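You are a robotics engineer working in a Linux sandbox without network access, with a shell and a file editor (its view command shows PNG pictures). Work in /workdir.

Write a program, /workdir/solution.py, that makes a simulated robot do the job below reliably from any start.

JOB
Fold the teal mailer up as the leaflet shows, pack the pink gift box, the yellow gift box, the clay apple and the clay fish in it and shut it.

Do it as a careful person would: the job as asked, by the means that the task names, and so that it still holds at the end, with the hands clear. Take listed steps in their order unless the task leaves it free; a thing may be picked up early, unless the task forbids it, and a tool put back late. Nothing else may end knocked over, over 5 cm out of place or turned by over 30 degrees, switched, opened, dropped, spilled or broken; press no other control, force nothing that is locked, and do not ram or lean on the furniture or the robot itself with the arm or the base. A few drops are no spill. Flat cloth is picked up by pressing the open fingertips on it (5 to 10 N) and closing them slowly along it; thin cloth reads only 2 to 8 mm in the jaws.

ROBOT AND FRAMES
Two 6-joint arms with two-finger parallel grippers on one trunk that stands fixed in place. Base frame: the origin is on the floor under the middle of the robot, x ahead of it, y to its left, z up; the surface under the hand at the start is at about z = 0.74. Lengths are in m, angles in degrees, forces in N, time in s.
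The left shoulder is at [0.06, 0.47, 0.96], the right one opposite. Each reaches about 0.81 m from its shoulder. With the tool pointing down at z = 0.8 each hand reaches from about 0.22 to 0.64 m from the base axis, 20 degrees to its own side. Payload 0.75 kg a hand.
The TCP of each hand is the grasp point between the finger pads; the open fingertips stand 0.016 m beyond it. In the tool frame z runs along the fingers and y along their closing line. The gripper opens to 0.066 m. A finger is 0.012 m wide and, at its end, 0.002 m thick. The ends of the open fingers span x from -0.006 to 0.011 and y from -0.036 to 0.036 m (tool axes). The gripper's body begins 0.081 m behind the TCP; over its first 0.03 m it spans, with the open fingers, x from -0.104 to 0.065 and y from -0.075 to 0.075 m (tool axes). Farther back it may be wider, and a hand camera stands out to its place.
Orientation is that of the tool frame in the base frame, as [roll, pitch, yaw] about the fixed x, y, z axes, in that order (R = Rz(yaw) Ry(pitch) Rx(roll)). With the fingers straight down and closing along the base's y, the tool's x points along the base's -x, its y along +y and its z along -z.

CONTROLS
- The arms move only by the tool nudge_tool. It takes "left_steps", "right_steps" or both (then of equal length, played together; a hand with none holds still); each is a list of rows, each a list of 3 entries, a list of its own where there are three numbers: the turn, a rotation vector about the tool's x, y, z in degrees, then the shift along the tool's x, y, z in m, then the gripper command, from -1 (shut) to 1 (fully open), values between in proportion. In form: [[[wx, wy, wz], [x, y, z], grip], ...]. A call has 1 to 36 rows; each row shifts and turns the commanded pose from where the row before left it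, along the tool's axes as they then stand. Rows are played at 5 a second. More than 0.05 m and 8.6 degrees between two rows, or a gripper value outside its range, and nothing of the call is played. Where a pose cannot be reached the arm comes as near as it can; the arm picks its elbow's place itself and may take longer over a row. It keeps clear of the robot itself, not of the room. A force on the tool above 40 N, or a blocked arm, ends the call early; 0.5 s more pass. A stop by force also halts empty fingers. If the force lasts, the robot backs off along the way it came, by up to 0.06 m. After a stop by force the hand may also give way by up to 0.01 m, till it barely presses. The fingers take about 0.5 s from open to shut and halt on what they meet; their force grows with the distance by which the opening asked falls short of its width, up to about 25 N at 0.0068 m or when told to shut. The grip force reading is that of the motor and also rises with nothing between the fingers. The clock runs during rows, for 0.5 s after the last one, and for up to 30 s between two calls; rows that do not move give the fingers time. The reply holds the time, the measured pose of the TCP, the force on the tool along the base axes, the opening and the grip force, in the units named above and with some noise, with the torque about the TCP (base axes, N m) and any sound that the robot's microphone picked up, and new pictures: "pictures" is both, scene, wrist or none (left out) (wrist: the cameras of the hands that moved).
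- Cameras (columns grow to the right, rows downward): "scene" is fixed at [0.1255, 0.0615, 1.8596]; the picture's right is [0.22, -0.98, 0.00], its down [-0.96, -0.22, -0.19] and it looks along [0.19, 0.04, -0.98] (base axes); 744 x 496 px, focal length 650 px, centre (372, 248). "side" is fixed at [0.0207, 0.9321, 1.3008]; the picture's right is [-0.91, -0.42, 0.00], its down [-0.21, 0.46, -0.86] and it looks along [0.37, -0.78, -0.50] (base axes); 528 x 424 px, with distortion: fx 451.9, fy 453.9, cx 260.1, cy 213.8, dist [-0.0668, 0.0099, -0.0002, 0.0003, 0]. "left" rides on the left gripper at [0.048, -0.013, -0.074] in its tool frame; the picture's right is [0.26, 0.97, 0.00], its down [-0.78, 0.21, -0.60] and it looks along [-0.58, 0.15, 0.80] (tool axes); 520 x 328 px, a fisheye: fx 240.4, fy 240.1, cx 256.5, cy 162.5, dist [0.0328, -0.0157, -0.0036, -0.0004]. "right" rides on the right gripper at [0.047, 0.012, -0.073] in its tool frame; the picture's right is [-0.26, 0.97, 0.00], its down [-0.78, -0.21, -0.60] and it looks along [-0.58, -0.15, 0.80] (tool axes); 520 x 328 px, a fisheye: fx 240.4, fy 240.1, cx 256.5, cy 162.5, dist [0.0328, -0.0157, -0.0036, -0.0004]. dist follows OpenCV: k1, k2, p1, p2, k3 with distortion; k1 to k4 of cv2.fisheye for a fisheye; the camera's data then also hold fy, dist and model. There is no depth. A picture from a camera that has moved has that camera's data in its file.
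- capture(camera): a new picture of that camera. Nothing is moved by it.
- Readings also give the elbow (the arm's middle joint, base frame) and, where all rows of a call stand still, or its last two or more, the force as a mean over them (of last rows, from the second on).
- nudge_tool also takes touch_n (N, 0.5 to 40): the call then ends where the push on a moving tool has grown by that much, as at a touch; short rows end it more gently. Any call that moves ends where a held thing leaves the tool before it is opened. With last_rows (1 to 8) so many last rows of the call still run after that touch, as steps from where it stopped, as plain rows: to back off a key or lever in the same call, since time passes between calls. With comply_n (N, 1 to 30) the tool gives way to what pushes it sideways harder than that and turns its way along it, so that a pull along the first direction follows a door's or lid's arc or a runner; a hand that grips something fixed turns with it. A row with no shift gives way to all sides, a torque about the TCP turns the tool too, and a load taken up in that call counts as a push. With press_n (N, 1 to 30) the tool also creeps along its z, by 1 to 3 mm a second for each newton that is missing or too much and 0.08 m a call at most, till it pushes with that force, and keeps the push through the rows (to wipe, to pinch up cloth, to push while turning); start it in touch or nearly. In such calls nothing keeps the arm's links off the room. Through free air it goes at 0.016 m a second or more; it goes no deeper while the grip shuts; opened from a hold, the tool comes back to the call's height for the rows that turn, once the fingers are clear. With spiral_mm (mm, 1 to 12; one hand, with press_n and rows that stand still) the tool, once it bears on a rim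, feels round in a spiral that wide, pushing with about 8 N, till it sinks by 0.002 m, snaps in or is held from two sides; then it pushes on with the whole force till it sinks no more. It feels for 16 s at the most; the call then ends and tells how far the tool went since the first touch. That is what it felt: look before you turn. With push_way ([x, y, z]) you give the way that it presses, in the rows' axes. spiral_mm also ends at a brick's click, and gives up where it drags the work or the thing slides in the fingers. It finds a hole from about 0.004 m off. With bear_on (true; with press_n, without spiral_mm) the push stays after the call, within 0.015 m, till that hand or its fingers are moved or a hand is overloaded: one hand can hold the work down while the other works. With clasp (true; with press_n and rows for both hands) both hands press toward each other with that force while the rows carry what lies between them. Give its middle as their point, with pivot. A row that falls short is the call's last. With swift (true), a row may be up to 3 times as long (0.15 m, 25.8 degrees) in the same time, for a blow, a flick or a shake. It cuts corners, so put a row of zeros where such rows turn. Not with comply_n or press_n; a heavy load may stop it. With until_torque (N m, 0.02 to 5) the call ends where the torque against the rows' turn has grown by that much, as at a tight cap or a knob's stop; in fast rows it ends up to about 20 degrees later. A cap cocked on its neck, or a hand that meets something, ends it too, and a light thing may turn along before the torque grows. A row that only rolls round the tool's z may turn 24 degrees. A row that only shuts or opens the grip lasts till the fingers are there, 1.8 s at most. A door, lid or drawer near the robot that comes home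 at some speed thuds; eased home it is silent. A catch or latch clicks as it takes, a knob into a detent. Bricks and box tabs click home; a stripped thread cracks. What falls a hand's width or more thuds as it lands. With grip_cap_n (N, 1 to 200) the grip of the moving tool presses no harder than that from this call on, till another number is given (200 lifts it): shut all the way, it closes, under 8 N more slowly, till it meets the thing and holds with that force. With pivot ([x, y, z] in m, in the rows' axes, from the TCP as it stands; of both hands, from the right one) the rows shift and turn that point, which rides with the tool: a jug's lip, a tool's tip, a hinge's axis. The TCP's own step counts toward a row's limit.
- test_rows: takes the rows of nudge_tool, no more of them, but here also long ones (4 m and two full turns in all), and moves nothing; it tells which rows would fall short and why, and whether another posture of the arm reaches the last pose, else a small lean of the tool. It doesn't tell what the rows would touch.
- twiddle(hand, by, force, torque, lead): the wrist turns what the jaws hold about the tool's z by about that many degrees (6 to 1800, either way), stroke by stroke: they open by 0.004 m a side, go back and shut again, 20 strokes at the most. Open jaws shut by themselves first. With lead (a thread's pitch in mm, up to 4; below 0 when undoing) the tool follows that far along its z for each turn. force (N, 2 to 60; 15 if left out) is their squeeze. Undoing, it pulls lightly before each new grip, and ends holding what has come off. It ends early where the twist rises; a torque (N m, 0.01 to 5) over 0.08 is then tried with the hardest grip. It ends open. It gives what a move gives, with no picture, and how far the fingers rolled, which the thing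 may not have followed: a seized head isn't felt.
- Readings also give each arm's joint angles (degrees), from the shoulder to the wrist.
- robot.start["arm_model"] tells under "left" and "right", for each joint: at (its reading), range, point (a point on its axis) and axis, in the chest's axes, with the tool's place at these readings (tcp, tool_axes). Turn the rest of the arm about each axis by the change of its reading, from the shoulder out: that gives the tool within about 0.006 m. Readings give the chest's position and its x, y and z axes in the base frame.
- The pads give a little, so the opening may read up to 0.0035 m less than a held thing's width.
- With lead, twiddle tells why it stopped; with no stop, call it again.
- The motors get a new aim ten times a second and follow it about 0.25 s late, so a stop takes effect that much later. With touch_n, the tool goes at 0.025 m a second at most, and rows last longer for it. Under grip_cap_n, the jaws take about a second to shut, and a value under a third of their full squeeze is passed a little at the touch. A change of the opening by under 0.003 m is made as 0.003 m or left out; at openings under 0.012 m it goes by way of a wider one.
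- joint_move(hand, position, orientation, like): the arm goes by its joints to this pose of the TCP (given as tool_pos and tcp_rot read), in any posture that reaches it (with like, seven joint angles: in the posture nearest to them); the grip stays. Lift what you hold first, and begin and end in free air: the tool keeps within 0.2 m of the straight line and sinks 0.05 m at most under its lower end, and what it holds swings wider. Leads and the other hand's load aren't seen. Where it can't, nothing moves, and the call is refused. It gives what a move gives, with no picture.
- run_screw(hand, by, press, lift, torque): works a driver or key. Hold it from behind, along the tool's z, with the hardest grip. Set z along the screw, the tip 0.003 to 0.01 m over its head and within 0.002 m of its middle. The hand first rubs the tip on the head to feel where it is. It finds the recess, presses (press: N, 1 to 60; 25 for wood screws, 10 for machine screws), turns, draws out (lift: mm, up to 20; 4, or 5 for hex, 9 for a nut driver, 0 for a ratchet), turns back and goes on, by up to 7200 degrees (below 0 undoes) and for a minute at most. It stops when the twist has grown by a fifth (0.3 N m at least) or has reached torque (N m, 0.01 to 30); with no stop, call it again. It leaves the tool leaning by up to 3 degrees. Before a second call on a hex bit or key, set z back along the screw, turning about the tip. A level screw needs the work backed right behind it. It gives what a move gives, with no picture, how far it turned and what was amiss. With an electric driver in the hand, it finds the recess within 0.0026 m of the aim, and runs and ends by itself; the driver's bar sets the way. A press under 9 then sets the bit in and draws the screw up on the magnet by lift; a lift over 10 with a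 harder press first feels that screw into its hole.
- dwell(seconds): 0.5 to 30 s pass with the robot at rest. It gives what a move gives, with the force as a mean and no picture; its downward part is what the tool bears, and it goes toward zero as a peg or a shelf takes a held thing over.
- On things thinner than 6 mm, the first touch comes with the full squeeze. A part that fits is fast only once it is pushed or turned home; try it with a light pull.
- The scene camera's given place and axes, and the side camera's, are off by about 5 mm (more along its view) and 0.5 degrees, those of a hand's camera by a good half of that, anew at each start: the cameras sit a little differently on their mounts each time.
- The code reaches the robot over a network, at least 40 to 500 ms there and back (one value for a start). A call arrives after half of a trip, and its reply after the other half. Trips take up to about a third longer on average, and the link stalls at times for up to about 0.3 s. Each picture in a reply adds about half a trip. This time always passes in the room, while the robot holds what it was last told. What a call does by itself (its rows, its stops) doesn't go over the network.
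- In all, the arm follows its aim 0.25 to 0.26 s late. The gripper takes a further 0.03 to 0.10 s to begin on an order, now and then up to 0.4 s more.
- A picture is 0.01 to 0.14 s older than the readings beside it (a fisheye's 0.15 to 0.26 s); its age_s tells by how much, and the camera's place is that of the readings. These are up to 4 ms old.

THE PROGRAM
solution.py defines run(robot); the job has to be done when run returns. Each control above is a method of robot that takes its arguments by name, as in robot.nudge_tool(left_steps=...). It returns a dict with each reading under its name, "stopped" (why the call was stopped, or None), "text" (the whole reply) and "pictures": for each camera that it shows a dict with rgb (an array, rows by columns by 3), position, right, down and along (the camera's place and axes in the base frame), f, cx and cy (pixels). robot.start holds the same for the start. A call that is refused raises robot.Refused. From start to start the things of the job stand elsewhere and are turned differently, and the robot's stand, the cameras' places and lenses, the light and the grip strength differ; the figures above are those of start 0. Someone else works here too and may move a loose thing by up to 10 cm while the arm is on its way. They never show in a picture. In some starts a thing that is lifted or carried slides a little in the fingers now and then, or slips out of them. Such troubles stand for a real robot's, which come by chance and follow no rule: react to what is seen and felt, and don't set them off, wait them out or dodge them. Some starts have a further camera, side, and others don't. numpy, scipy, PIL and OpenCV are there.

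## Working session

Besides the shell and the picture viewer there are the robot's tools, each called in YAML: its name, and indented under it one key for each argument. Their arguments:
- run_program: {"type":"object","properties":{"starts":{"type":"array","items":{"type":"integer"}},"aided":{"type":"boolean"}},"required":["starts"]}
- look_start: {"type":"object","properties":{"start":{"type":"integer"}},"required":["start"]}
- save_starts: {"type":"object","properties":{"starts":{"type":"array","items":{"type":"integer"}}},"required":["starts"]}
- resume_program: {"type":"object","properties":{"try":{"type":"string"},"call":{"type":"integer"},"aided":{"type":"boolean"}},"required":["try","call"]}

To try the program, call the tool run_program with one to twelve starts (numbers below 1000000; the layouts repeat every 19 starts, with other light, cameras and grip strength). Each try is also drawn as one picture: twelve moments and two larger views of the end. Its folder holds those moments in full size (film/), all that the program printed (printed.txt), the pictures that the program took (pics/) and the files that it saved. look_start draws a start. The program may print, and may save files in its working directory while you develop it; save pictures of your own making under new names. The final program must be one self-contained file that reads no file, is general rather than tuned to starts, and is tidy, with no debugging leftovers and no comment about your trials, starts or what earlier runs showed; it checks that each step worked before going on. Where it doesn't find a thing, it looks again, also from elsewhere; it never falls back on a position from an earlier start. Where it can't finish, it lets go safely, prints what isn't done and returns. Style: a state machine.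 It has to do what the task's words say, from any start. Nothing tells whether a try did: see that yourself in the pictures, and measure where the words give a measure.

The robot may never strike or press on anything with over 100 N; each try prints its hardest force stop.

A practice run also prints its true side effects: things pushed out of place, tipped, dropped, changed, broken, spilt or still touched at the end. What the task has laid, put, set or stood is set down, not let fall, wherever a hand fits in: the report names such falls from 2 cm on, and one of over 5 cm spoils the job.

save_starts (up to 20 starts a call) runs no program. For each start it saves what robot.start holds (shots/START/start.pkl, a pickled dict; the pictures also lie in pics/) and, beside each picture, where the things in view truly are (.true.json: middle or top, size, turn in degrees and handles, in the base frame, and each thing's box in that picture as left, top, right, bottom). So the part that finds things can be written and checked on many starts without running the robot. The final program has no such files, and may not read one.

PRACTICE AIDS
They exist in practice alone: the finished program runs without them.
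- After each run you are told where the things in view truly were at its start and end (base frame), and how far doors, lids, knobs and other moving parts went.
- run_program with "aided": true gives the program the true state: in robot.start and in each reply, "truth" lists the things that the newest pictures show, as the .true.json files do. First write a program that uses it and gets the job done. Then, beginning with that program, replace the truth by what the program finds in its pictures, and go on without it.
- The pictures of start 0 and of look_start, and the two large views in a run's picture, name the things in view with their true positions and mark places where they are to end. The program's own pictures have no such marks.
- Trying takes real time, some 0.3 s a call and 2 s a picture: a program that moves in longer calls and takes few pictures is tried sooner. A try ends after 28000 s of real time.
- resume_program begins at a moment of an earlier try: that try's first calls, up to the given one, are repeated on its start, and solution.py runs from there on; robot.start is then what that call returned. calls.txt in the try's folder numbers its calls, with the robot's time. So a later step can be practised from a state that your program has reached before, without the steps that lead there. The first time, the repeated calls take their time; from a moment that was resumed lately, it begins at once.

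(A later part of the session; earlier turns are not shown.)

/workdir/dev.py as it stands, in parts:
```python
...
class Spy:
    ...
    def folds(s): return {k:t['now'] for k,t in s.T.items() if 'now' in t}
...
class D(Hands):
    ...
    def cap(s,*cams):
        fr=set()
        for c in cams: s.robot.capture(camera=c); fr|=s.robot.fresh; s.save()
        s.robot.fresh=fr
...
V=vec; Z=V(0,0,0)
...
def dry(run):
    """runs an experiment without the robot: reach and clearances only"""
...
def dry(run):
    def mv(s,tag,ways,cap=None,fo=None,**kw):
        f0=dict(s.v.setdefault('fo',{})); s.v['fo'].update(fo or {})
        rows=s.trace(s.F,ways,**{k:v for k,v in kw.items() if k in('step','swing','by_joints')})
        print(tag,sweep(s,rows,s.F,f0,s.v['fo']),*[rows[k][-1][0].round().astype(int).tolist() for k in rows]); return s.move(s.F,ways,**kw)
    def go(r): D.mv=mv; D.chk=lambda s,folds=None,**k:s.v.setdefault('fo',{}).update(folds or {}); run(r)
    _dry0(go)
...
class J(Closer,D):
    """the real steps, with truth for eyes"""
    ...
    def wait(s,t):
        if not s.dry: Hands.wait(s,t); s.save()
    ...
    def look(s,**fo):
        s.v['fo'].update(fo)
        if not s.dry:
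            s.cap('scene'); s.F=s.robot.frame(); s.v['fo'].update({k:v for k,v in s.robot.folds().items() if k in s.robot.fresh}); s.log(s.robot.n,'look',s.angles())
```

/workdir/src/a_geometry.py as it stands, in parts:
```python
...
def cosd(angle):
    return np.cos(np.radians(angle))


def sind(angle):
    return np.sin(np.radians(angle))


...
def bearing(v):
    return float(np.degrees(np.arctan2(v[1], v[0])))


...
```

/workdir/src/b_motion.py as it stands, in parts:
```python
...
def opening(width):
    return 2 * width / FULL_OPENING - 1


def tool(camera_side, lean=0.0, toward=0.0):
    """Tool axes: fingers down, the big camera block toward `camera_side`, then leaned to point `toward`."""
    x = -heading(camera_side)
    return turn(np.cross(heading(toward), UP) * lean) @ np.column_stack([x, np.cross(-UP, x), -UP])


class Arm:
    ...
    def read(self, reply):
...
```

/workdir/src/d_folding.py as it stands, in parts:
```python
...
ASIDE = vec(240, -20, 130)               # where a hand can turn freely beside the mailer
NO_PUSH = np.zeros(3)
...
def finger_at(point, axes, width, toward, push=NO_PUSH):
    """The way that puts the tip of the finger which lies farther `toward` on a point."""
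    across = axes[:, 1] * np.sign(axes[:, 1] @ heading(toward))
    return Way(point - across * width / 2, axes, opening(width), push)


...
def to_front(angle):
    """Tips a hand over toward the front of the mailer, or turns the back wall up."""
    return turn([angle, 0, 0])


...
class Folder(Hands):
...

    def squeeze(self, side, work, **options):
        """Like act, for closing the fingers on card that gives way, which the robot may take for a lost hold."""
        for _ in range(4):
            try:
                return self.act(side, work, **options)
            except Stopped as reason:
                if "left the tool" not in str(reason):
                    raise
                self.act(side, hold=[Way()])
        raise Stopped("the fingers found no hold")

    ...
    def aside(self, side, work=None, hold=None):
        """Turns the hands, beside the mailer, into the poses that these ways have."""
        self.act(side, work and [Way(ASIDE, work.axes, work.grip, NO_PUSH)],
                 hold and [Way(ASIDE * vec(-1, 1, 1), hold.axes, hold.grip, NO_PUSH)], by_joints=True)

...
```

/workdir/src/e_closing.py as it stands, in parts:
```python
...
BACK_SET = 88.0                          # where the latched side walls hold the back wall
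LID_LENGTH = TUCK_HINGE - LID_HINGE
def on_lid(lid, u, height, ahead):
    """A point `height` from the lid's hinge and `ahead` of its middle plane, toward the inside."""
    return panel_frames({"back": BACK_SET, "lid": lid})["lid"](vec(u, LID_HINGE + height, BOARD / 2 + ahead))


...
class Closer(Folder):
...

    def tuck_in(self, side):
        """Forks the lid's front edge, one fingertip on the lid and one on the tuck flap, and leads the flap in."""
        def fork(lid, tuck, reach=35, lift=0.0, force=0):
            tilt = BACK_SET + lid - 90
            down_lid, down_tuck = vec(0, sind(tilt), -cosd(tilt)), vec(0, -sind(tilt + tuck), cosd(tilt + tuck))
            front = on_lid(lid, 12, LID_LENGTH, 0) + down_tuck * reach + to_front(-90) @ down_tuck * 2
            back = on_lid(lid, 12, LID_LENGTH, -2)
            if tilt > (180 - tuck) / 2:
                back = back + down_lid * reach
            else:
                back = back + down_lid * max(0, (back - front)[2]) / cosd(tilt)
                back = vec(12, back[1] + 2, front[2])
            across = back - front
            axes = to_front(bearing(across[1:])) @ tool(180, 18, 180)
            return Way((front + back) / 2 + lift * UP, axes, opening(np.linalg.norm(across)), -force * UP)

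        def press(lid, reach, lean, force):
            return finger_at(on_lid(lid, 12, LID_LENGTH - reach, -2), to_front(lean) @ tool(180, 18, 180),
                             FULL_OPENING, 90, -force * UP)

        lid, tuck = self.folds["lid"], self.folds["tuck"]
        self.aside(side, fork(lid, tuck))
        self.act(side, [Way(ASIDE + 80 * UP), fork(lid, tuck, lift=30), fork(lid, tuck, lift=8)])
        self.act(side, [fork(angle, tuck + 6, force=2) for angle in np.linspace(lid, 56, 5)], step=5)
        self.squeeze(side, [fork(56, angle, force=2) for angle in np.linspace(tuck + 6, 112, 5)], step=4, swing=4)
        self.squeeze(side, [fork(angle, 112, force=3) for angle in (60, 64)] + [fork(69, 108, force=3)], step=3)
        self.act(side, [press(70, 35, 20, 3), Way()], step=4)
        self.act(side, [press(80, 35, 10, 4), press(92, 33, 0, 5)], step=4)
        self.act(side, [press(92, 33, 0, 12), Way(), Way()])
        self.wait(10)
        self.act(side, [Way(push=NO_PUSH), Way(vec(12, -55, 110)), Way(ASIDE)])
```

```bash
cd /workdir && ./lg "" 220 | sed -E 's/ ([lr](be|fe|i|o|t))=[0-9]+//g'; ./pl left 4 scene side
```

```text
/workdir/runs/061_start14
283 aside:95 R[238,-20,130] e[-2,0,0] F[0,2,0] w58  
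284 hold_wall:117 R[45,-67,98] e[-1,-2,-2] F[2,-1,-1] w58  
285 hold_wall:118 R[43,-59,10] e[-3,0,1] F[-6,4,-1] w58  
286 hold_wall:119 R[45,-60,10] e[-1,-1,1] F[-2,1,1] w2  
287 hold_wall:120 R[45,-59,9] e[-1,0,0] F[3,-2,19] w2  
288 aside:95 L[-237,-19,131] e[3,1,1] F[2,0,-2] w43  
289 flatten_w:53 L[-113,115,94] e[4,-2,-1] F[0,0,-2] w43 | M[385,-2,742] y-91 t0 K=89 F=90 lw=1 L=-8  
291 flatten_w:54 L[-104,51,108] e[4,-3,0] F[-2,1,-1] w43 | M[383,0,742] y-89 t1 K=90 F=90 lw=60 L=-6  
293 flatten_w:55 L[-80,47,109] e[4,-3,0] F[-3,-2,0] w51 | M[383,0,742] y-89 t1 K=90 F=90 lw=100 L=-6  
295 flatten_w:56 L[-59,61,108] e[0,3,1] F[-2,-1,-2] w38 | M[383,-1,742] y-90 t0 F=90 lw=139 L=-10  
297 flatten_w:57 L[-49,69,106] e[-1,1,-1] F[-2,-3,0] w6 | M[386,-3,742] y-91 t0 K=88 F=90 lw=172 L=-10  
300 release_w:123 R[45,-59,9] e[-1,0,0] F[1,1,-1] w40  
301 let_go:111 R[237,-21,131] e[-3,-1,1] F[-3,4,0] w40  
302 tip_lid:68 L[-47,27,91] e[1,1,-1] F[0,2,4] w6 | M[388,-5,741] y-90 t0 K=91 F=90 lw=172 L=44 rw=103 T=60  
305 tip_lid:71 L[-47,36,100] e[1,-1,-1] F[-2,-2,0] w6 | M[388,-6,742] y-89 t0 K=91 F=90 lw=172 L=26 rw=103 T=60  
307 free_wing:62 L[-46,35,101] e[2,0,1] F[-1,-2,0] w20 | M[390,-10,742] y-90 t0 K=91 F=90 lw=149 L=24 rw=103 T=60  
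309 free_wing:63 L[-98,30,106] e[2,1,3] F[0,1,0] w33 | M[393,-10,741] y-90 t0 K=91 F=90 lw=104 L=23 rw=103 T=60  
311 free_wing:64 L[-238,-18,135] e[2,2,5] F[0,1,0] w33 | M[393,-10,741] y-90 t0 lw=104 rw=103 T=60  
313 look M[393, -10, 741] y-90 t0 lw=104 L=23 rw=103 T=60
```

View /workdir/view/p.png

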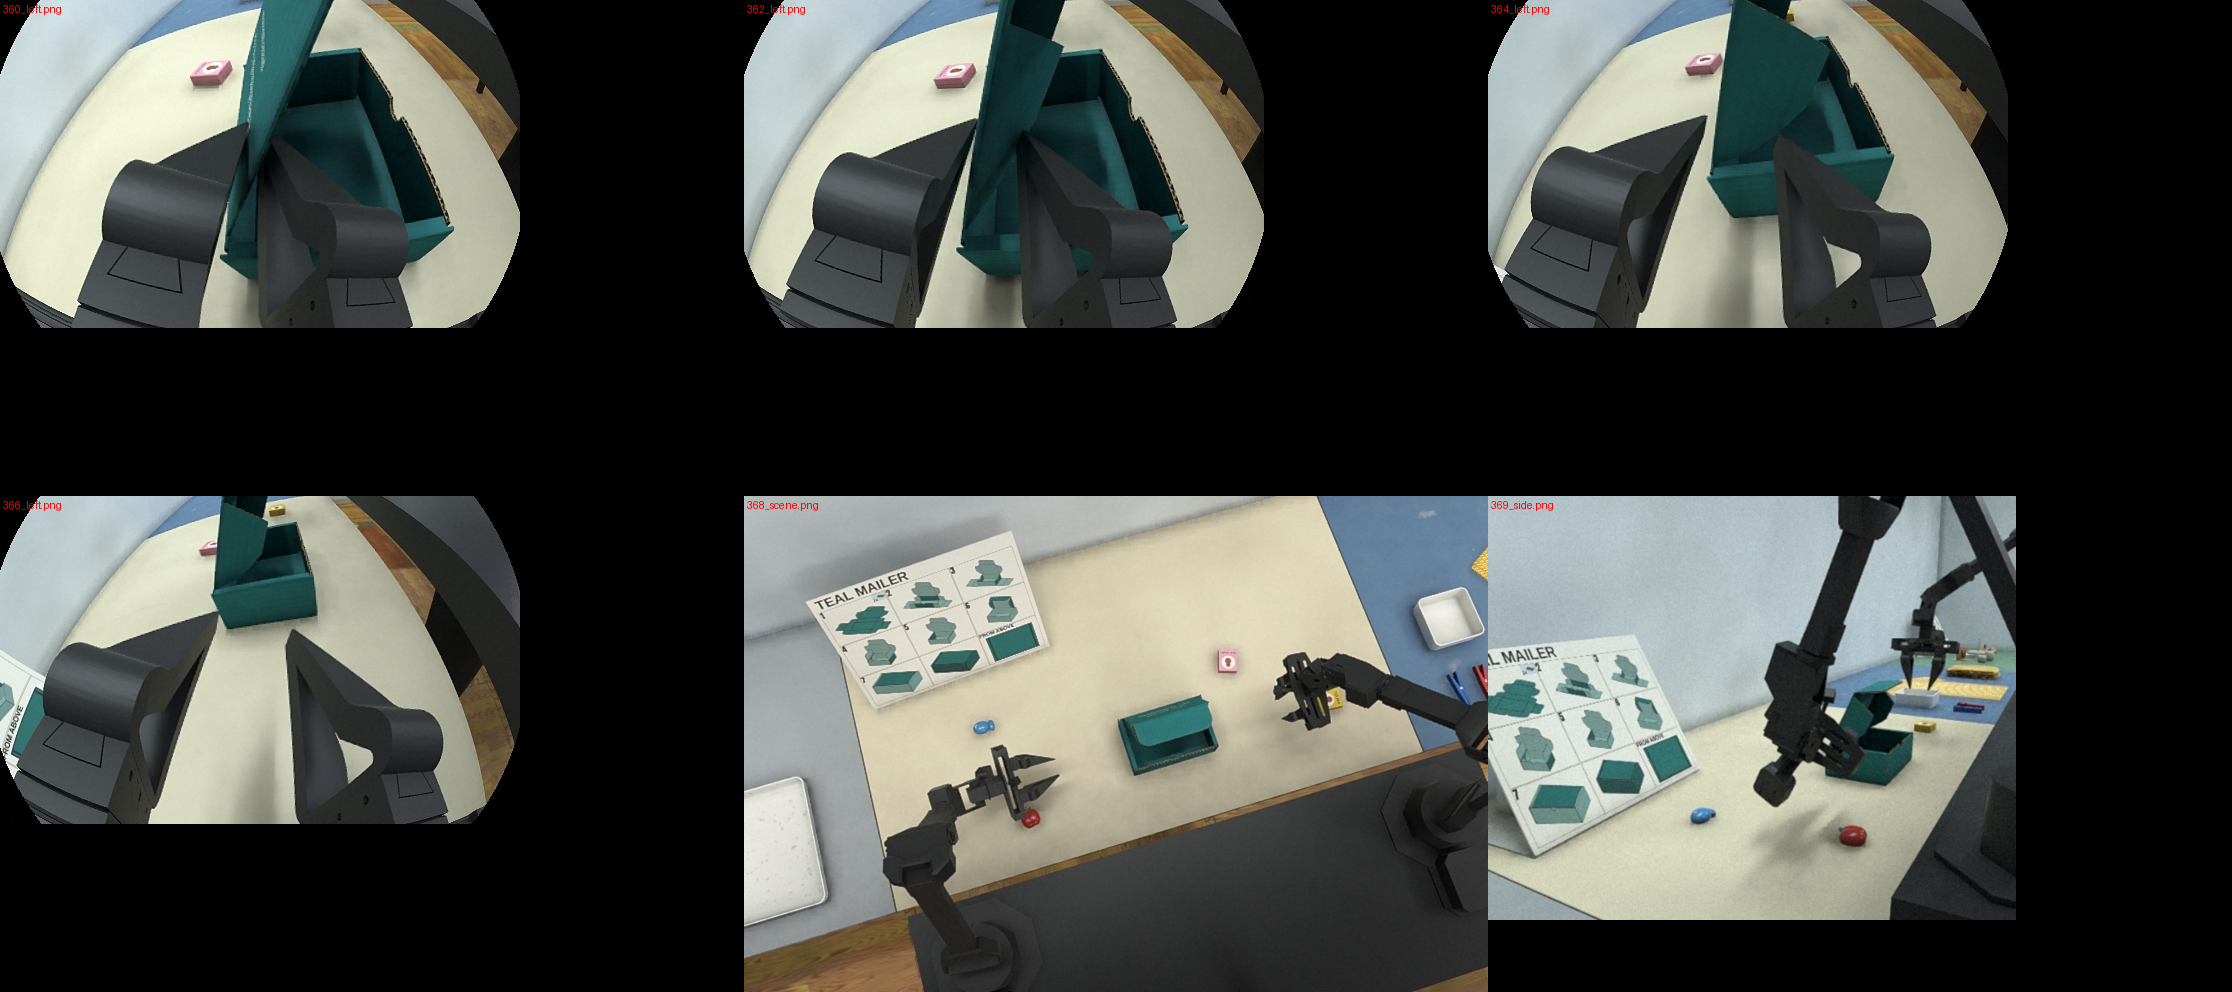

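```bash
cd /workdir; cat > solution.py <<'E'
import sys; sys.path.insert(0,'/workdir')
from dev import *
def run(robot):
    d=J(robot,14,('061',314)); d.snap=True; self=d; fo=d.v['fo']
    fo.update(lid=23,tuck=60)
    a=d.act
    def act(side,work=None,hold=None,**k): return a(side,work,hold,**{'cap':'left right',**k})
    d.act=act
    d.tuck_in(1); d.look(); d.cap('side')
if __name__=='__main__': dry(run)
E

```

```text
(no output)
```

resume_program:
  try: "061_start14"
  call: 314
  aided: true

```text
start 14: the program ran to its end; ended at 812 s after 30 calls; force stops 0; side effects: none; picture: runs/062_start14/film.png
truly, at the start (base frame, m): teal mailer middle [0.339, 0.064, 0.741], turned -83.0 degrees; pink gift box middle [0.525, -0.199, 0.749], turned 72.0 degrees; teal mailer inside top [0.343, 0.064, 0.743], turned -83.0 degrees; yellow gift box middle [0.371, -0.387, 0.749], turned -4.0 degrees; clay apple middle [0.308, 0.327, 0.749], turned -77.0 degrees; clay fish middle [0.536, 0.374, 0.75], turned 1.0 degrees; teal mailer left back ear middle [0.413, 0.189, 0.741], turned to 0.0 degrees (shut 90.0, open 0.0); teal mailer left inner wall middle [0.318, 0.251, 0.741], turned to 0.0 degrees (shut 90.0, open 0.0); teal mailer left wall top middle [0.321, 0.219, 0.741], turned to 0.0 degrees (shut 90.0, open 0.0); teal mailer left outer wall middle [0.325, 0.186, 0.741], turned to -0.0 degrees (shut 90.0, open 0.0); teal mailer left lid wing middle [0.503, 0.187, 0.741], turned to 0.0 degrees (shut 90.0, open 0.0); teal mailer right front ear middle [0.266, -0.062, 0.741], turned to -0.0 degrees (shut 90.0, open 0.0); teal mailer right outer wall middle [0.353, -0.059, 0.741], turned to -0.0 degrees (shut 90.0, open 0.0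); teal mailer right wall top middle [0.357, -0.091, 0.741], turned to 0.0 degrees (shut 90.0, open 0.0); teal mailer back wall middle [0.427, 0.074, 0.741], turned to -0.0 degrees (shut 90.0, open 0.0); teal mailer right inner wall middle [0.36, -0.123, 0.741], turned to 0.0 degrees (shut 90.0, open 0.0)
truly, at the end (base frame, m): teal mailer middle [0.4, -0.013, 0.741], turned -89.0 degrees; pink gift box middle [0.525, -0.199, 0.749], turned 72.0 degrees; yellow gift box middle [0.371, -0.387, 0.749], turned -4.0 degrees; clay apple middle [0.308, 0.327, 0.749], turned -77.0 degrees; clay fish middle [0.536, 0.374, 0.75], turned 1.0 degrees; teal mailer right wall top middle [0.401, -0.103, 0.8], turned to 93.6 degrees (shut 90.0, open 0.0); teal mailer right lid wing middle [0.398, -0.09, 0.816], turned to 102.8 degrees (shut 90.0, open 0.0); teal mailer right outer wall middle [0.401, -0.107, 0.771], turned to 89.6 degrees (shut 90.0, open 0.0); teal mailer right inner wall middle [0.401, -0.1, 0.771], turned to 85.7 degrees (shut 90.0, open 0.0); teal mailer left wall top middle [0.398, 0.077, 0.801], turned to 89.9 degrees (shut 90.0, open 0.0); teal mailer left lid wing middle [0.396, 0.064, 0.816], turned to 103.2 degrees (shut 90.0, open 0.0); teal mailer left outer wall middle [0.398, 0.08, 0.771], turned to 89.5 degrees (shut 90.0, open 0.0); teal mailer left inner wall middle [0.398, 0.073, 0.772], turned to 89.4 degrees (shut 90.0, open 0.0); teal mailer tuck flap middle [0.338, -0.014, 0.859], turned to 48.1 degrees (shut 90.0, open 0.0); teal mailer lid middle [0.41, -0.013, 0.833], turned to 54.3 degrees (shut 90.0, open 0.0); teal mailer front wall middle [0.341, -0.014, 0.771], turned to 91.0 degrees (shut 90.0, open 0.0)
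truly, parts that move: teal mailer left back ear turns from 90 (shut) to 0 (open) degrees: 0 at the start, 0 to 0 on the way, 0 at the end; teal mailer left inner wall turns from 90 (shut) to 0 (open) degrees: 0 at the start, 0 to 89.4 on the way, 89.4 at the end; teal mailer left wall top turns from 90 (shut) to 0 (open) degrees: 0 at the start, 0 to 89.9 on the way, 89.9 at the end; teal mailer left outer wall turns from 90 (shut) to 0 (open) degrees: -0 at the start, -0 to 89.5 on the way, 89.5 at the end; teal mailer left lid wing turns from 90 (shut) to 0 (open) degrees: 0 at the start, 0 to 172 on the way, 103.2 at the end; teal mailer right front ear turns from 90 (shut) to 0 (open) degrees: -0 at the start, -0 to 89.5 on the way, 89.5 at the end; teal mailer right outer wall turns from 90 (shut) to 0 (open) degrees: -0 at the start, -0 to 89.6 on the way, 89.6 at the end; teal mailer right wall top turns from 90 (shut) to 0 (open) degrees: 0 at the start, 0 to 93.6 on the way, 93.6 at the end
```

```bash
cd /workdir && ./lg "" 220 | sed -E 's/ ([lr](be|fe|i|o|t))=[0-9]+//g'; ./pl left 8 scene
```

```text
/workdir/runs/062_start14
315 act:7 R[239,-22,128] e[-1,-2,-2] F[0,-2,-3] w40 | M[393,-10,741] y-90 t0 lw=104 rw=103 T=60  
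318 act:7 R[11,2,184] e[-1,-3,0] F[3,-1,-1] w40 | M[393,-10,741] y-90 t0 K=91 F=90 lw=104 L=23 rw=103 T=60  
321 act:7 R[10,-35,111] e[-2,-1,-2] F[-2,2,1] w59 | M[395,-10,741] y-89 t0 F=90 lw=103 L=52 rw=103 T=73  
324 act:7 R[10,-26,101] e[-2,-3,-1] F[0,0,0] w41 | M[415,-9,741] y-89 t0 F=90 lw=103 L=60 rw=103 T=78  
327 act:7 R[11,-33,79] e[-1,-2,-3] F[-6,3,0] w44 | M[418,-9,741] y-88 t0 F=90 lw=103 L=72 rw=103 T=70  
330 act:7 R[13,-45,79] e[1,-1,-2] F[0,0,1] w66 | M[413,-11,741] y-89 t0 F=90 lw=103 L=72 rw=103 T=60  
333 act:7 R[13,-52,66] e[1,2,4] F[5,-3,6] w66 | M[410,-10,741] y-89 t0 F=91 lw=103 L=87 rw=103 T=46  
336 act:7 R[12,-52,66] e[0,2,3] F[4,-3,15] w66 | M[410,-10,741] y-89 t0 F=91 lw=103 L=87 rw=103 T=42  
340 act:7 R[237,-20,131] e[-3,0,1] F[0,3,0] w66 | M[400,-13,741] y-89 t0 lw=103 L=54 rw=103 T=48  
343 look M[400, -13, 741] y-89 t0 F=91 lw=103 L=54 rw=103 T=48
```

View /workdir/view/p.png

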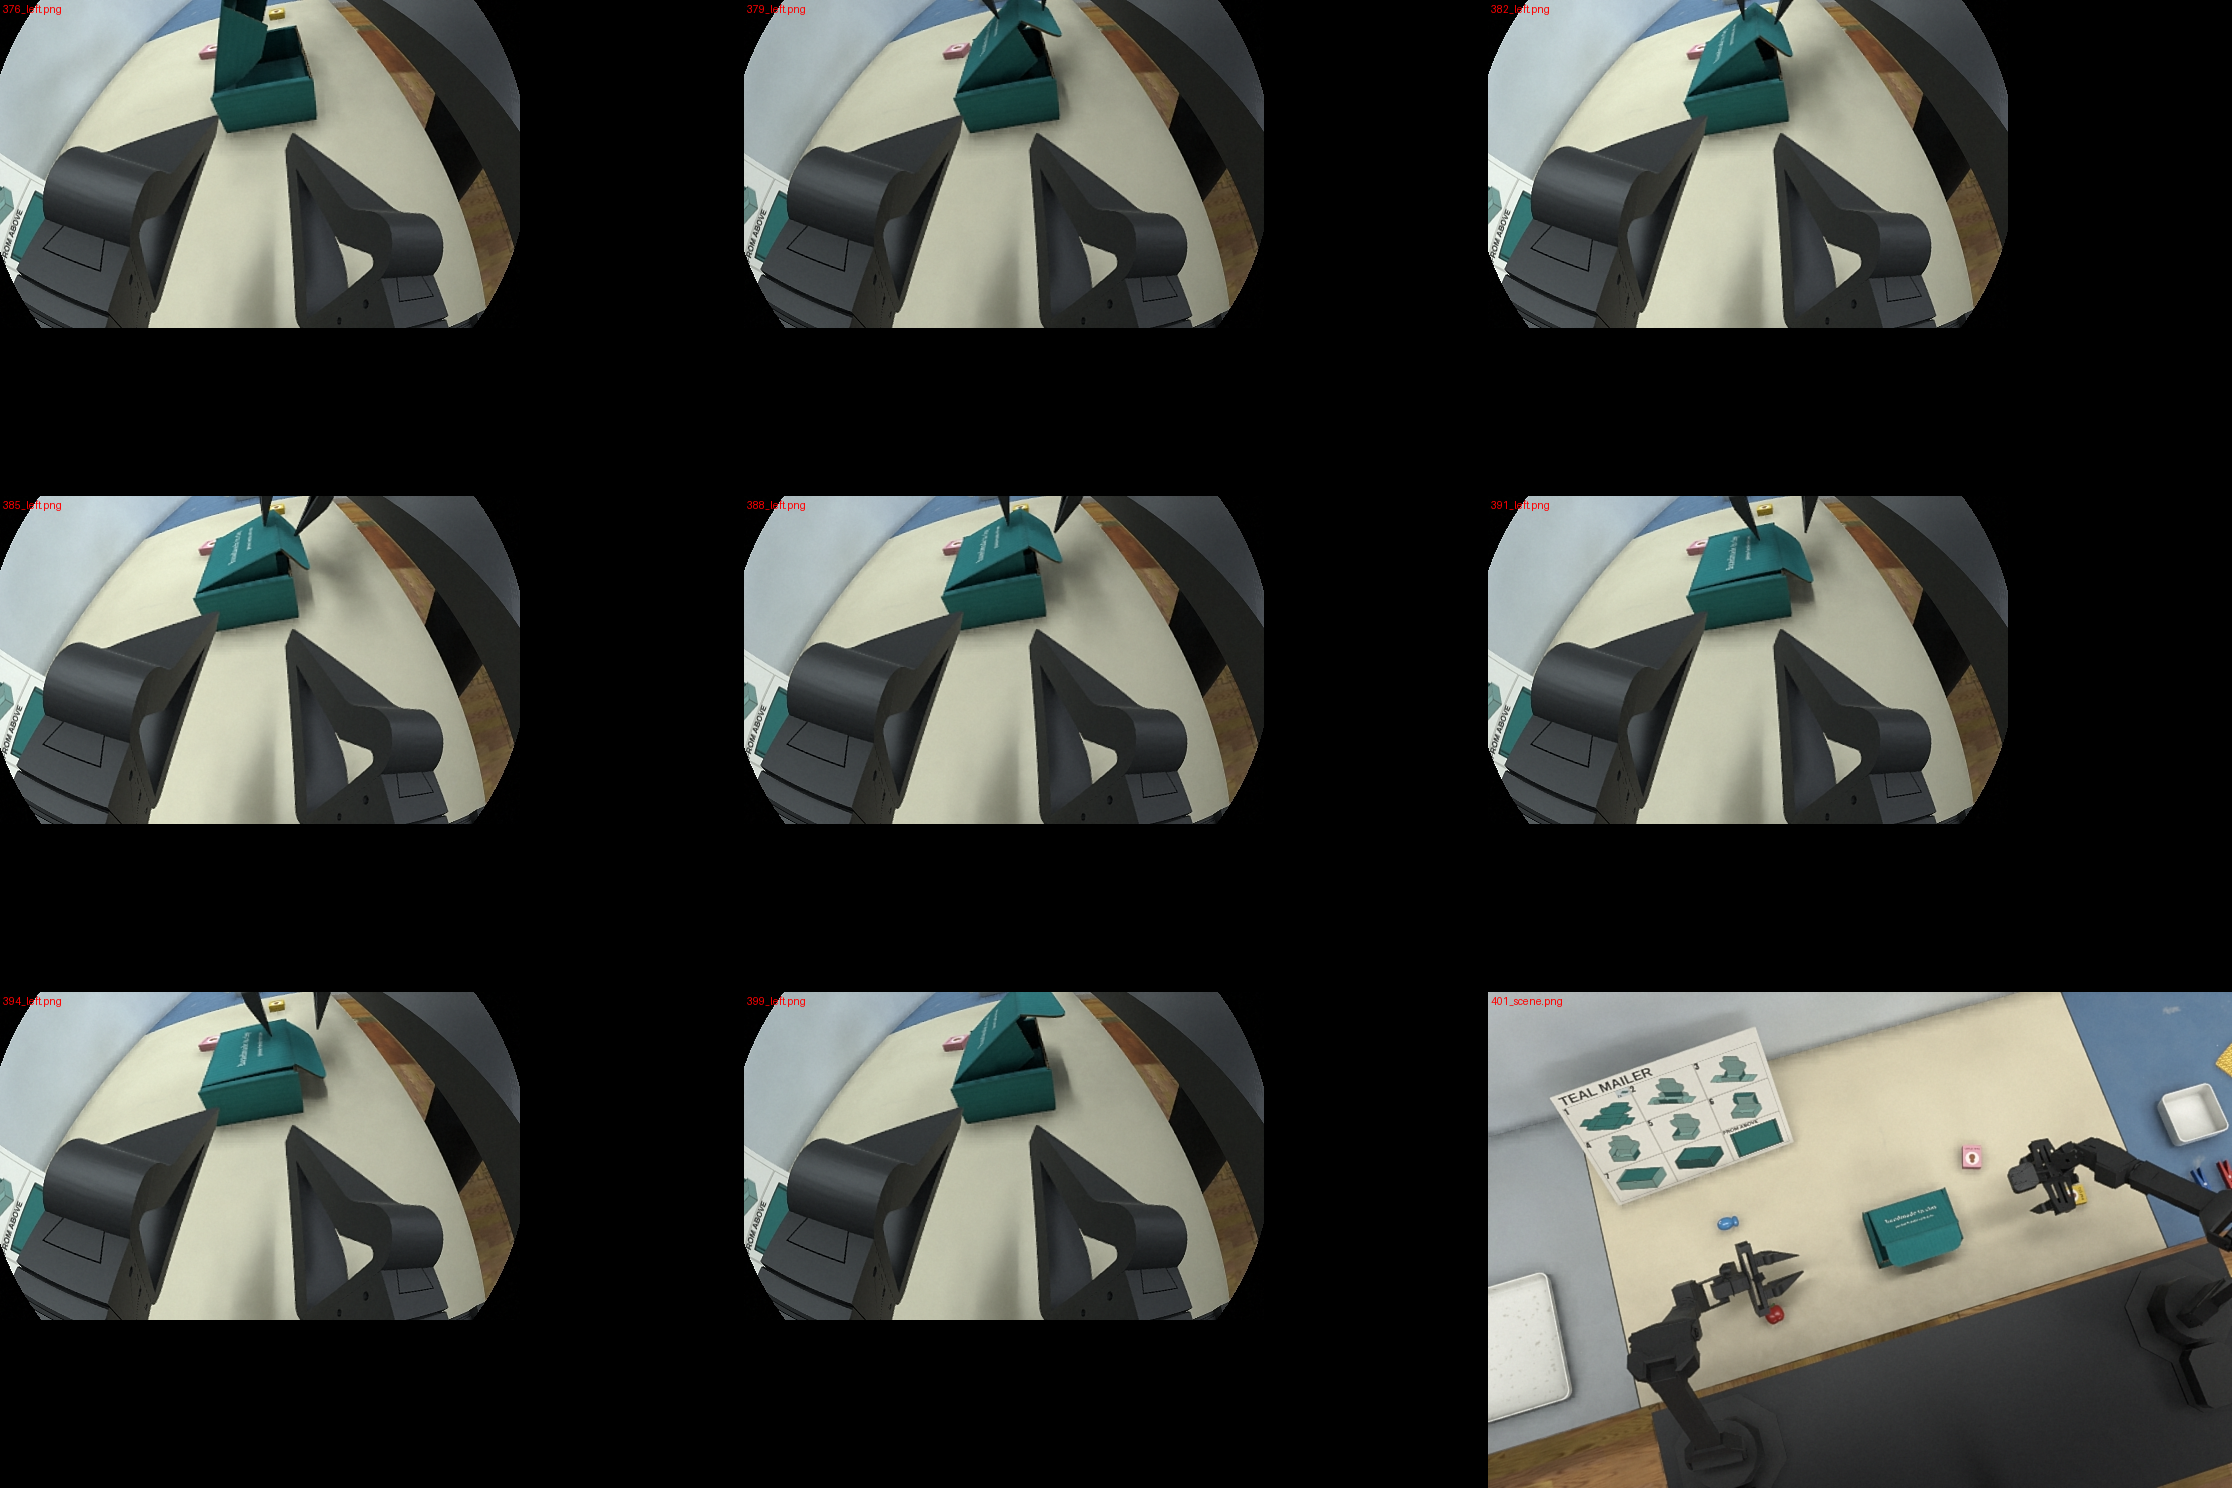

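```bash
cd /workdir
python3 - <<'E'
p='src/e_closing.py'; s=open(p).read()
i=s.index('    def tuck_in(self, side):')
s=s[:i]+'''    def tuck_in(self, side):
        """Forks the lid's front edge, one fingertip on the lid and one on the tuck flap, and leads the flap in."""
        upright = tool(180, 18, 180)

        def fork(lid, tuck, reach=35, lift=0.0, down=0, back=0):
            tilt = BACK_SET + lid - 90
            down_lid, down_tuck = vec(0, sind(tilt), -cosd(tilt)), vec(0, -sind(tilt + tuck), cosd(tilt + tuck))
            front = on_lid(lid, 5, LID_LENGTH, 0) + down_tuck * reach + to_front(90) @ down_tuck * 2
            rear = on_lid(lid, 5, LID_LENGTH, -2)
            if tilt > (180 - tuck) / 2:
                rear = rear + down_lid * reach
            else:
                rear = rear + down_lid * max(0, (rear - front)[2]) / cosd(tilt)
                rear = vec(5, rear[1] + 2, front[2])
            across = rear - front
            return Way((front + rear) / 2 + lift * UP, to_front(bearing(across[1:])) @ upright,
                       opening(np.linalg.norm(across)), vec(0, back, -down))

        def press(lid, reach, lean, force):
            return finger_at(on_lid(lid, 5, LID_LENGTH - reach, -2), to_front(lean) @ upright, FULL_OPENING, 90,
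                             -force * UP)

        def stop(gap, force=0, u=-12, z=36):
            return Way(vec(u, WALL_HINGE + 7 + gap, z), to_front(-22) @ tool(90, 50, 0), SHUT, vec(0, -force, 0))

        lid, tuck = self.folds["lid"], self.folds["tuck"]
        self.aside(side, fork(lid, tuck), stop(0))
        self.act(side, [Way(ASIDE + 80 * UP), fork(lid, tuck, lift=30), fork(lid, tuck, lift=8)],
                 [stop(40, u=-200, z=100)])
        self.act(side, [fork(angle, tuck + 6, down=2) for angle in np.linspace(lid, 54, 5)], step=5,
                 fo={'lid':52,'tuck':72})
        self.act(side, hold=[stop(30, u=-60, z=50), stop(12), stop(0), Way()], step=12)
        self.squeeze(side, [fork(54, angle, down=3, back=force) for angle, force in ((80, 2), (95, 4), (108, 4), (120, 4))],
                     [stop(0, force) for force in (2, 4, 4, 4)], step=4, swing=4, fo={'tuck':115})
        self.squeeze(side, [fork(angle, 120, down=4, back=4) for angle in (60, 66)], step=3, fo={'lid':66})
        self.squeeze(side, [fork(74, 112, 25, down=4, back=2)], [stop(0, 2)], step=3, fo={'lid':74,'tuck':105})
        self.act(side, [press(75, 25, 15, 4), Way()], [stop(0)], step=4, fo={'tuck':100})
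        self.act(side, [press(82, 28, 8, 5), press(92, 30, 0, 6)], step=4, fo={'lid':90,'tuck':90})
        self.act(side, [press(92, 30, 0, 12), Way(), Way()], [stop(20), stop(40, u=-200, z=100), Way(ASIDE * vec(-1, 1, 1))])
        self.wait(10)
        self.act(side, [Way(push=NO_PUSH), Way(vec(12, -55, 110)), Way(ASIDE)])
'''
open(p,'w').write(s)
p='src/d_folding.py'; s=open(p).read()
s=s.replace('def squeeze(self, side, work, **options):','def squeeze(self, side, work, hold=None, **options):').replace('return self.act(side, work, **options)','return self.act(side, work, hold, **options)')
open(p,'w').write(s)
E
python3 -c "
import sys; sys.path.insert(0,'/workdir')
from dev import *
d=V(0,-sind(160),cosd(160)); print(d,to_front(90)@d,to_front(-90)@d)"
sed -i "s/'cap':'left right'/'cap':'left right side'/" solution.py; ./dr
```

```text
[ 0.         -0.34202014 -0.93969262] [ 0.          0.93969262 -0.34202014] [ 0.         -0.93969262  0.34202014]
act:7 R.fin+1/T:-2@19 R.fin-1/L:-1@19 [20] [52, 34, 79, 14, 54, -45]
act:7 L.fin+1/L:-7@19 L.fin-1/L:-3@19 R.fin+1/T:-2@0 R.fin-1/L:-1@0 L.fish/L:4@20 L.root+1/lw:5@20 [21] [34, 60, 62, 63, 60, 9]
act:7 L.fin+1/L:-7@3 L.fin-1/L:-3@3 R.fin+1/T:-3@2 R.fin-1/L:-2@4 L.fish/L:4@2 L.root+1/lw:5@2 [9] [60, 29, 93, -22, 31, -18] [34, 60, 62, 63, 60, 9]
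act:7 L.fin+1/L:-7@5 R.fin+1/T:-4@7 L.fin-1/L:-3@5 R.fin-1/L:-2@0 L.fish/L:4@0 L.root+1/lw:5@0 L.root+1/L:6@3 [9] [65, 31, 100, -59, 27, 18]
act:7 L.fin+1/L:-7@0 R.fin+1/T:-3@0 L.fin-1/L:-3@0 L.root+1/L:7@0 [5] [68, 32, 103, -75, 30, 34] [34, 60, 62, 63, 60, 9]
act:7 L.fin+1/L:-7@2 L.fin-1/L:-3@2 R.fin+1/T:-2@0 R.fin-1/L:-0@7 L.root+1/L:7@2 [8] [60, 30, 94, -6, 33, -27] [34, 60, 62, 63, 60, 9]
act:7 L.fin+1/L:-7@3 L.fin-1/L:-3@3 R.fin-1/L:-1@1 L.root+1/L:7@5 [6] [55, 36, 86, 15, 44, -45]
act:7 L.fin+1/L:-7@0 L.fin-1/L:-3@0 L.joint/1:6@1 L.root+1/L:7@0 [14] [55, 36, 86, 15, 44, -45] [11, 22, 114, 59, 68, -15]
```

```bash
cd /workdir && sed -i 's/to_front(90) @ down_tuck \* 2/to_front(-90) @ down_tuck * 2/; s/to_front(-22) @ tool(90, 50, 0)/about_z(-14) @ to_front(-22) @ tool(90, 50, 0)/; s/def stop(gap, force=0, u=-12, z=36)/def stop(gap, force=0, u=-12, z=42)/' src/e_closing.py; ./dr
```

```text
act:7 R.fin-1/L:-1@19 R.fin+1/T:-0@19 [20] [53, 33, 79, 13, 54, -44]
  File "/workdir/src/e_closing.py", line 104, in tuck_in
    raise Trouble(f"the {arm.name} hand cannot reach {end.origin.round()}")
dev.Trouble: the left hand cannot reach [489.  50. 790.]
```

```bash
cd /workdir && sed -i 's/about_z(-14) @ to_front(-22) @ tool(90, 50, 0)/to_front(-22) @ tool(90, 50, 0)/; s/def stop(gap, force=0, u=-12, z=42)/def stop(gap, force=0, u=-62, z=40)/; s/on_lid(lid, 5,/on_lid(lid, -42,/g; s/rear = vec(5,/rear = vec(-42,/; s/upright = tool(180, 18, 180)/upright = tool(180, 28, 180)/; s/stop(30, u=-60, z=50)/stop(24, u=-90, z=50)/; s/stop(40, u=-200, z=100)/stop(30, u=-200, z=100)/g; s/vec(12, -55, 110)/vec(-20, -55, 110)/' src/e_closing.py; ./dr
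```

```text
act:7 R.fin+1/T:-1@19 R.fin-1/L:-1@18 [20] [53, 36, 77, 23, 46, -50]
act:7 L.fin+1/K:-5@16 L.fin-1/L:-2@16 R.fin+1/T:-1@0 R.fin-1/L:-1@0 [18] [29, 54, 73, 64, 61, 2]
act:7 L.fin+1/K:-5@0 R.fin+1/T:-3@6 R.fin-1/L:-2@4 L.fin-1/L:-2@0 [9] [59, 33, 88, -6, 24, -32] [29, 54, 73, 64, 61, 2]
act:7 L.fin+1/K:-5@0 R.fin+1/T:-2@0 L.fin-1/L:-2@5 R.fin-1/L:-2@0 [9] [64, 34, 95, -55, 17, 14]
act:7 L.fin+1/K:-5@0 L.fin-1/L:-2@1 R.fin+1/T:-2@1 R.fin-1/L:-0@0 [5] [66, 34, 98, -76, 18, 34] [29, 54, 73, 64, 61, 2]
act:7 L.fin+1/K:-5@0 L.fin-1/L:-2@0 R.fin+1/T:-2@0 R.fin-1/L:-1@6 [8] [61, 34, 91, 4, 24, -37] [29, 54, 73, 64, 61, 2]
act:7 L.fin+1/K:-5@0 L.fin-1/L:-2@3 R.fin-1/L:-2@1 [6] [56, 39, 84, 26, 37, -53]
act:7 L.fin+1/K:-5@0 L.fin-1/L:-2@0 R.fin-1/L:-0@1 [13] [56, 39, 84, 26, 37, -53] [11, 22, 114, 59, 68, -15]
act:7 R.fin-1/L:-0@0 [13] [21, 8, 121, 37, 47, -93]
```

```bash
cd /workdir && sed -i 's/WALL_HINGE + 7 + gap/WALL_HINGE + 11 + gap/; s/upright = tool(180, 28, 180)/upright = tool(180, 16, 180)/' src/e_closing.py; ./dr
```

```text
act:7 R.fin-1/L:-1@19 [20] [56, 42, 62, 10, 62, -38]
act:7 L.fin+1/lbe:-2@15 R.fin-1/L:-1@0 [17] [29, 55, 71, 64, 61, 2]
act:7 R.fin+1/T:-2@6 R.fin-1/L:-2@2 L.fin+1/lbe:-2@4 [9] [62, 38, 77, -16, 42, -21] [29, 55, 71, 64, 61, 2]
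act:7 R.fin+1/T:-2@0 L.fin+1/lbe:-2@0 R.fin-1/L:-2@0 [9] [67, 38, 85, -42, 35, 3]
act:7 R.fin+1/T:-2@1 L.fin+1/lbe:-2@0 R.fin-1/L:-0@0 [5] [69, 38, 88, -53, 35, 13] [29, 55, 71, 64, 61, 2]
act:7 L.fin+1/lbe:-2@0 R.fin+1/T:-2@0 R.fin-1/L:-0@7 [8] [63, 38, 80, -9, 42, -23] [29, 55, 71, 64, 61, 2]
act:7 L.fin+1/lbe:-2@0 R.fin-1/L:-1@1 [6] [58, 44, 71, 11, 52, -37]
act:7 L.fin+1/lbe:-2@0 [13] [58, 44, 71, 11, 52, -37] [11, 22, 114, 59, 68, -15]
```

resume_program:
  try: "061_start14"
  call: 314
  aided: true

```text
start 14: the program ran to its end; ended at 833 s after 55 calls; force stops 0; side effects: none; picture: runs/063_start14/film.png
truly, at the start (base frame, m): teal mailer middle [0.339, 0.064, 0.741], turned -83.0 degrees; pink gift box middle [0.525, -0.199, 0.749], turned 72.0 degrees; teal mailer inside top [0.343, 0.064, 0.743], turned -83.0 degrees; yellow gift box middle [0.371, -0.387, 0.749], turned -4.0 degrees; clay apple middle [0.308, 0.327, 0.749], turned -77.0 degrees; clay fish middle [0.536, 0.374, 0.75], turned 1.0 degrees; teal mailer left back ear middle [0.413, 0.189, 0.741], turned to 0.0 degrees (shut 90.0, open 0.0); teal mailer left inner wall middle [0.318, 0.251, 0.741], turned to 0.0 degrees (shut 90.0, open 0.0); teal mailer left wall top middle [0.321, 0.219, 0.741], turned to 0.0 degrees (shut 90.0, open 0.0); teal mailer left outer wall middle [0.325, 0.186, 0.741], turned to -0.0 degrees (shut 90.0, open 0.0); teal mailer left lid wing middle [0.503, 0.187, 0.741], turned to 0.0 degrees (shut 90.0, open 0.0); teal mailer right front ear middle [0.266, -0.062, 0.741], turned to -0.0 degrees (shut 90.0, open 0.0); teal mailer right outer wall middle [0.353, -0.059, 0.741], turned to -0.0 degrees (shut 90.0, open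 0.0); teal mailer right wall top middle [0.357, -0.091, 0.741], turned to 0.0 degrees (shut 90.0, open 0.0); teal mailer back wall middle [0.427, 0.074, 0.741], turned to -0.0 degrees (shut 90.0, open 0.0); teal mailer right inner wall middle [0.36, -0.123, 0.741], turned to 0.0 degrees (shut 90.0, open 0.0)
truly, at the end (base frame, m): teal mailer middle [0.398, -0.002, 0.741], turned -79.0 degrees; pink gift box middle [0.525, -0.199, 0.749], turned 72.0 degrees; yellow gift box middle [0.371, -0.387, 0.749], turned -4.0 degrees; clay apple middle [0.308, 0.327, 0.749], turned -77.0 degrees; clay fish middle [0.536, 0.374, 0.75], turned 1.0 degrees; teal mailer left wall top middle [0.382, 0.086, 0.801], turned to 89.9 degrees (shut 90.0, open 0.0); teal mailer right wall top middle [0.415, -0.091, 0.8], turned to 93.5 degrees (shut 90.0, open 0.0); teal mailer left outer wall middle [0.381, 0.089, 0.771], turned to 89.5 degrees (shut 90.0, open 0.0); teal mailer left inner wall middle [0.382, 0.082, 0.772], turned to 89.4 degrees (shut 90.0, open 0.0); teal mailer right outer wall middle [0.416, -0.094, 0.771], turned to 89.5 degrees (shut 90.0, open 0.0); teal mailer left lid wing middle [0.385, 0.073, 0.777], turned to 103.2 degrees (shut 90.0, open 0.0); teal mailer right inner wall middle [0.415, -0.087, 0.771], turned to 85.8 degrees (shut 90.0, open 0.0); teal mailer right lid wing middle [0.413, -0.078, 0.777], turned to 102.8 degrees (shut 90.0, open 0.0); teal mailer lid middle [0.399, -0.002, 0.798], turned to 91.5 degrees (shut 90.0, open 0.0); teal mailer front wall middle [0.34, -0.014, 0.771], turned to 89.5 degrees (shut 90.0, open 0.0); teal mailer back wall middle [0.456, 0.008, 0.771], turned to 90.8 degrees (shut 90.0, open 0.0)
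truly, parts that move: teal mailer left back ear turns from 90 (shut) to 0 (open) degrees: 0 at the start, 0 to 89.5 on the way, 89.5 at the end; teal mailer left inner wall turns from 90 (shut) to 0 (open) degrees: 0 at the start, 0 to 89.4 on the way, 89.4 at the end; teal mailer left wall top turns from 90 (shut) to 0 (open) degrees: 0 at the start, 0 to 89.9 on the way, 89.9 at the end; teal mailer left outer wall turns from 90 (shut) to 0 (open) degrees: -0 at the start, -0 to 89.5 on the way, 89.5 at the end; teal mailer left lid wing turns from 90 (shut) to 0 (open) degrees: 0 at the start, 0 to 103.5 on the way, 103.2 at the end; teal mailer right front ear turns from 90 (shut) to 0 (open) degrees: -0 at the start, -0 to 89.5 on the way, 89.5 at the end; teal mailer right outer wall turns from 90 (shut) to 0 (open) degrees: -0 at the start, -0 to 89.6 on the way, 89.5 at the end; teal mailer right wall top turns from 90 (shut) to 0 (open) degrees: 0 at the start, 0 to 93.6 on the way, 93.5 at the end
```

```bash
cd /workdir && ./lg "" 260 | sed -E 's/ ([lr](be|fe|i|o|t))=[0-9]+//g'; ./pl side 8 scene
```

```text
/workdir/runs/063_start14
315 act:7 R[238,-22,128] e[-2,-2,-2] F[-1,1,-3] w40 L[-239,-20,132] e[1,0,2] F[0,0,-1] w0 | M[393,-10,741] y-90 t0 lw=104 L=23 rw=103 T=60  
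319 act:7 R[-45,3,193] e[-3,-2,10] F[1,-2,1] w40 L[-200,98,99] e[0,-2,-1] F[-2,-3,-2] w0 | M[393,-10,741] y-90 t0 K=91 F=90 lw=104 L=23 rw=103 T=60  
323 act:7 R[-43,-34,116] e[-1,0,-1] F[-5,3,1] w56 | M[396,-9,742] y-90 t0 K=91 F=90 lw=103 L=49 rw=103 T=72  
327 act:7 L[-61,70,37] e[1,0,-3] F[1,3,-3] w0 | M[395,-8,741] y-90 t0 K=91 F=90 lw=103 L=49 rw=103 T=73  
331 act:7 R[-44,-22,102] e[-2,-3,-3] F[-8,0,2] w40 L[-63,71,37] e[-1,1,-3] F[1,4,-1] w0 | M[400,-7,742] y-87 t0 K=90 F=90 lw=103 L=56 rw=103 T=116  
335 act:7 R[-41,-26,83] e[1,0,-4] F[-1,-3,0] w39 | M[405,-6,741] y-83 t0 K=90 F=90 lw=103 L=68 rw=103 T=116  
339 act:7 R[-43,-39,75] e[0,0,0] F[0,0,0] w32 L[-64,73,38] e[0,0,0] F[1,2,0] w0 | M[406,-3,741] y-82 t0 K=91 F=90 lw=103 L=76 T=101 ['stopped in row 5 (right hand): the held thing left the tool; the commanded pose is now the measu
343 act:7 L[-64,73,37] e[0,0,0] F[2,5,-2] w0 | M[406,-3,741] y-82 t0 K=91 F=90 lw=103 L=76 T=101  
347 act:7 R[-40,-38,76] e[2,-1,-5] F[0,-3,1] w32 L[-64,72,40] e[-2,2,0] F[-3,-2,-1] w0 | M[407,-3,741] y-81 t0 K=91 F=90 lw=103 L=75 rw=103 T=101  
351 act:7 R[-39,-56,75] e[3,1,-5] F[-6,3,1] w66 L[-60,69,42] e[2,-1,2] F[1,3,-1] w0 | M[398,-4,741] y-79 t0 K=91 F=90 lw=103 L=75 rw=103 T=101  
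355 act:7 R[-39,-60,60] e[3,-3,-3] F[10,-6,4] w66 | M[398,-3,741] y-79 t0 K=91 F=90 lw=103 L=92 T=88  
359 act:7 R[-40,-59,59] e[2,-2,-3] F[-1,0,10] w66 L[-238,-19,131] e[2,1,1] F[1,4,-1] w0 | M[398,-2,741] y-79 t0 K=91 F=90 lw=103 L=92 T=88  
364 act:7 R[239,-19,132] e[-1,1,2] F[-2,4,0] w66 | M[398,-2,741] y-79 t0 K=91 F=90 lw=103 L=92 T=88  
368 look M[398, -2, 741] y-79 t0 K=91 F=90 lw=103 L=92
```

```bash
cd /workdir; grep -n -i "click\|heard" runs/063*/log.txt runs/063*/calls.txt | head; ./pl left 5 scene; cat sheet.py
```

```text
import sys
from PIL import Image, ImageDraw
def sheet(files, out, cols=3, scale=1.0, labels=None, crop=None):
    ims=[Image.open(f).convert('RGB') for f in files]
    if crop: ims=[i.crop(crop) for i in ims]
    ims=[i.resize((int(i.width*scale),int(i.height*scale)),Image.LANCZOS) for i in ims]
    w=max(i.width for i in ims);h=max(i.height for i in ims)
    rows=(len(ims)+cols-1)//cols
    S=Image.new('RGB',(w*cols,h*rows))
    for k,i in enumerate(ims):
        S.paste(i,((k%cols)*w,(k//cols)*h))
        ImageDraw.Draw(S).text(((k%cols)*w+3,(k//cols)*h+3),(labels[k] if labels else files[k][-30:]),fill=(255,0,0))
    S.save(out)
if __name__=='__main__':
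    sheet(sys.argv[4:],sys.argv[1],int(sys.argv[2]),float(sys.argv[3]))
```

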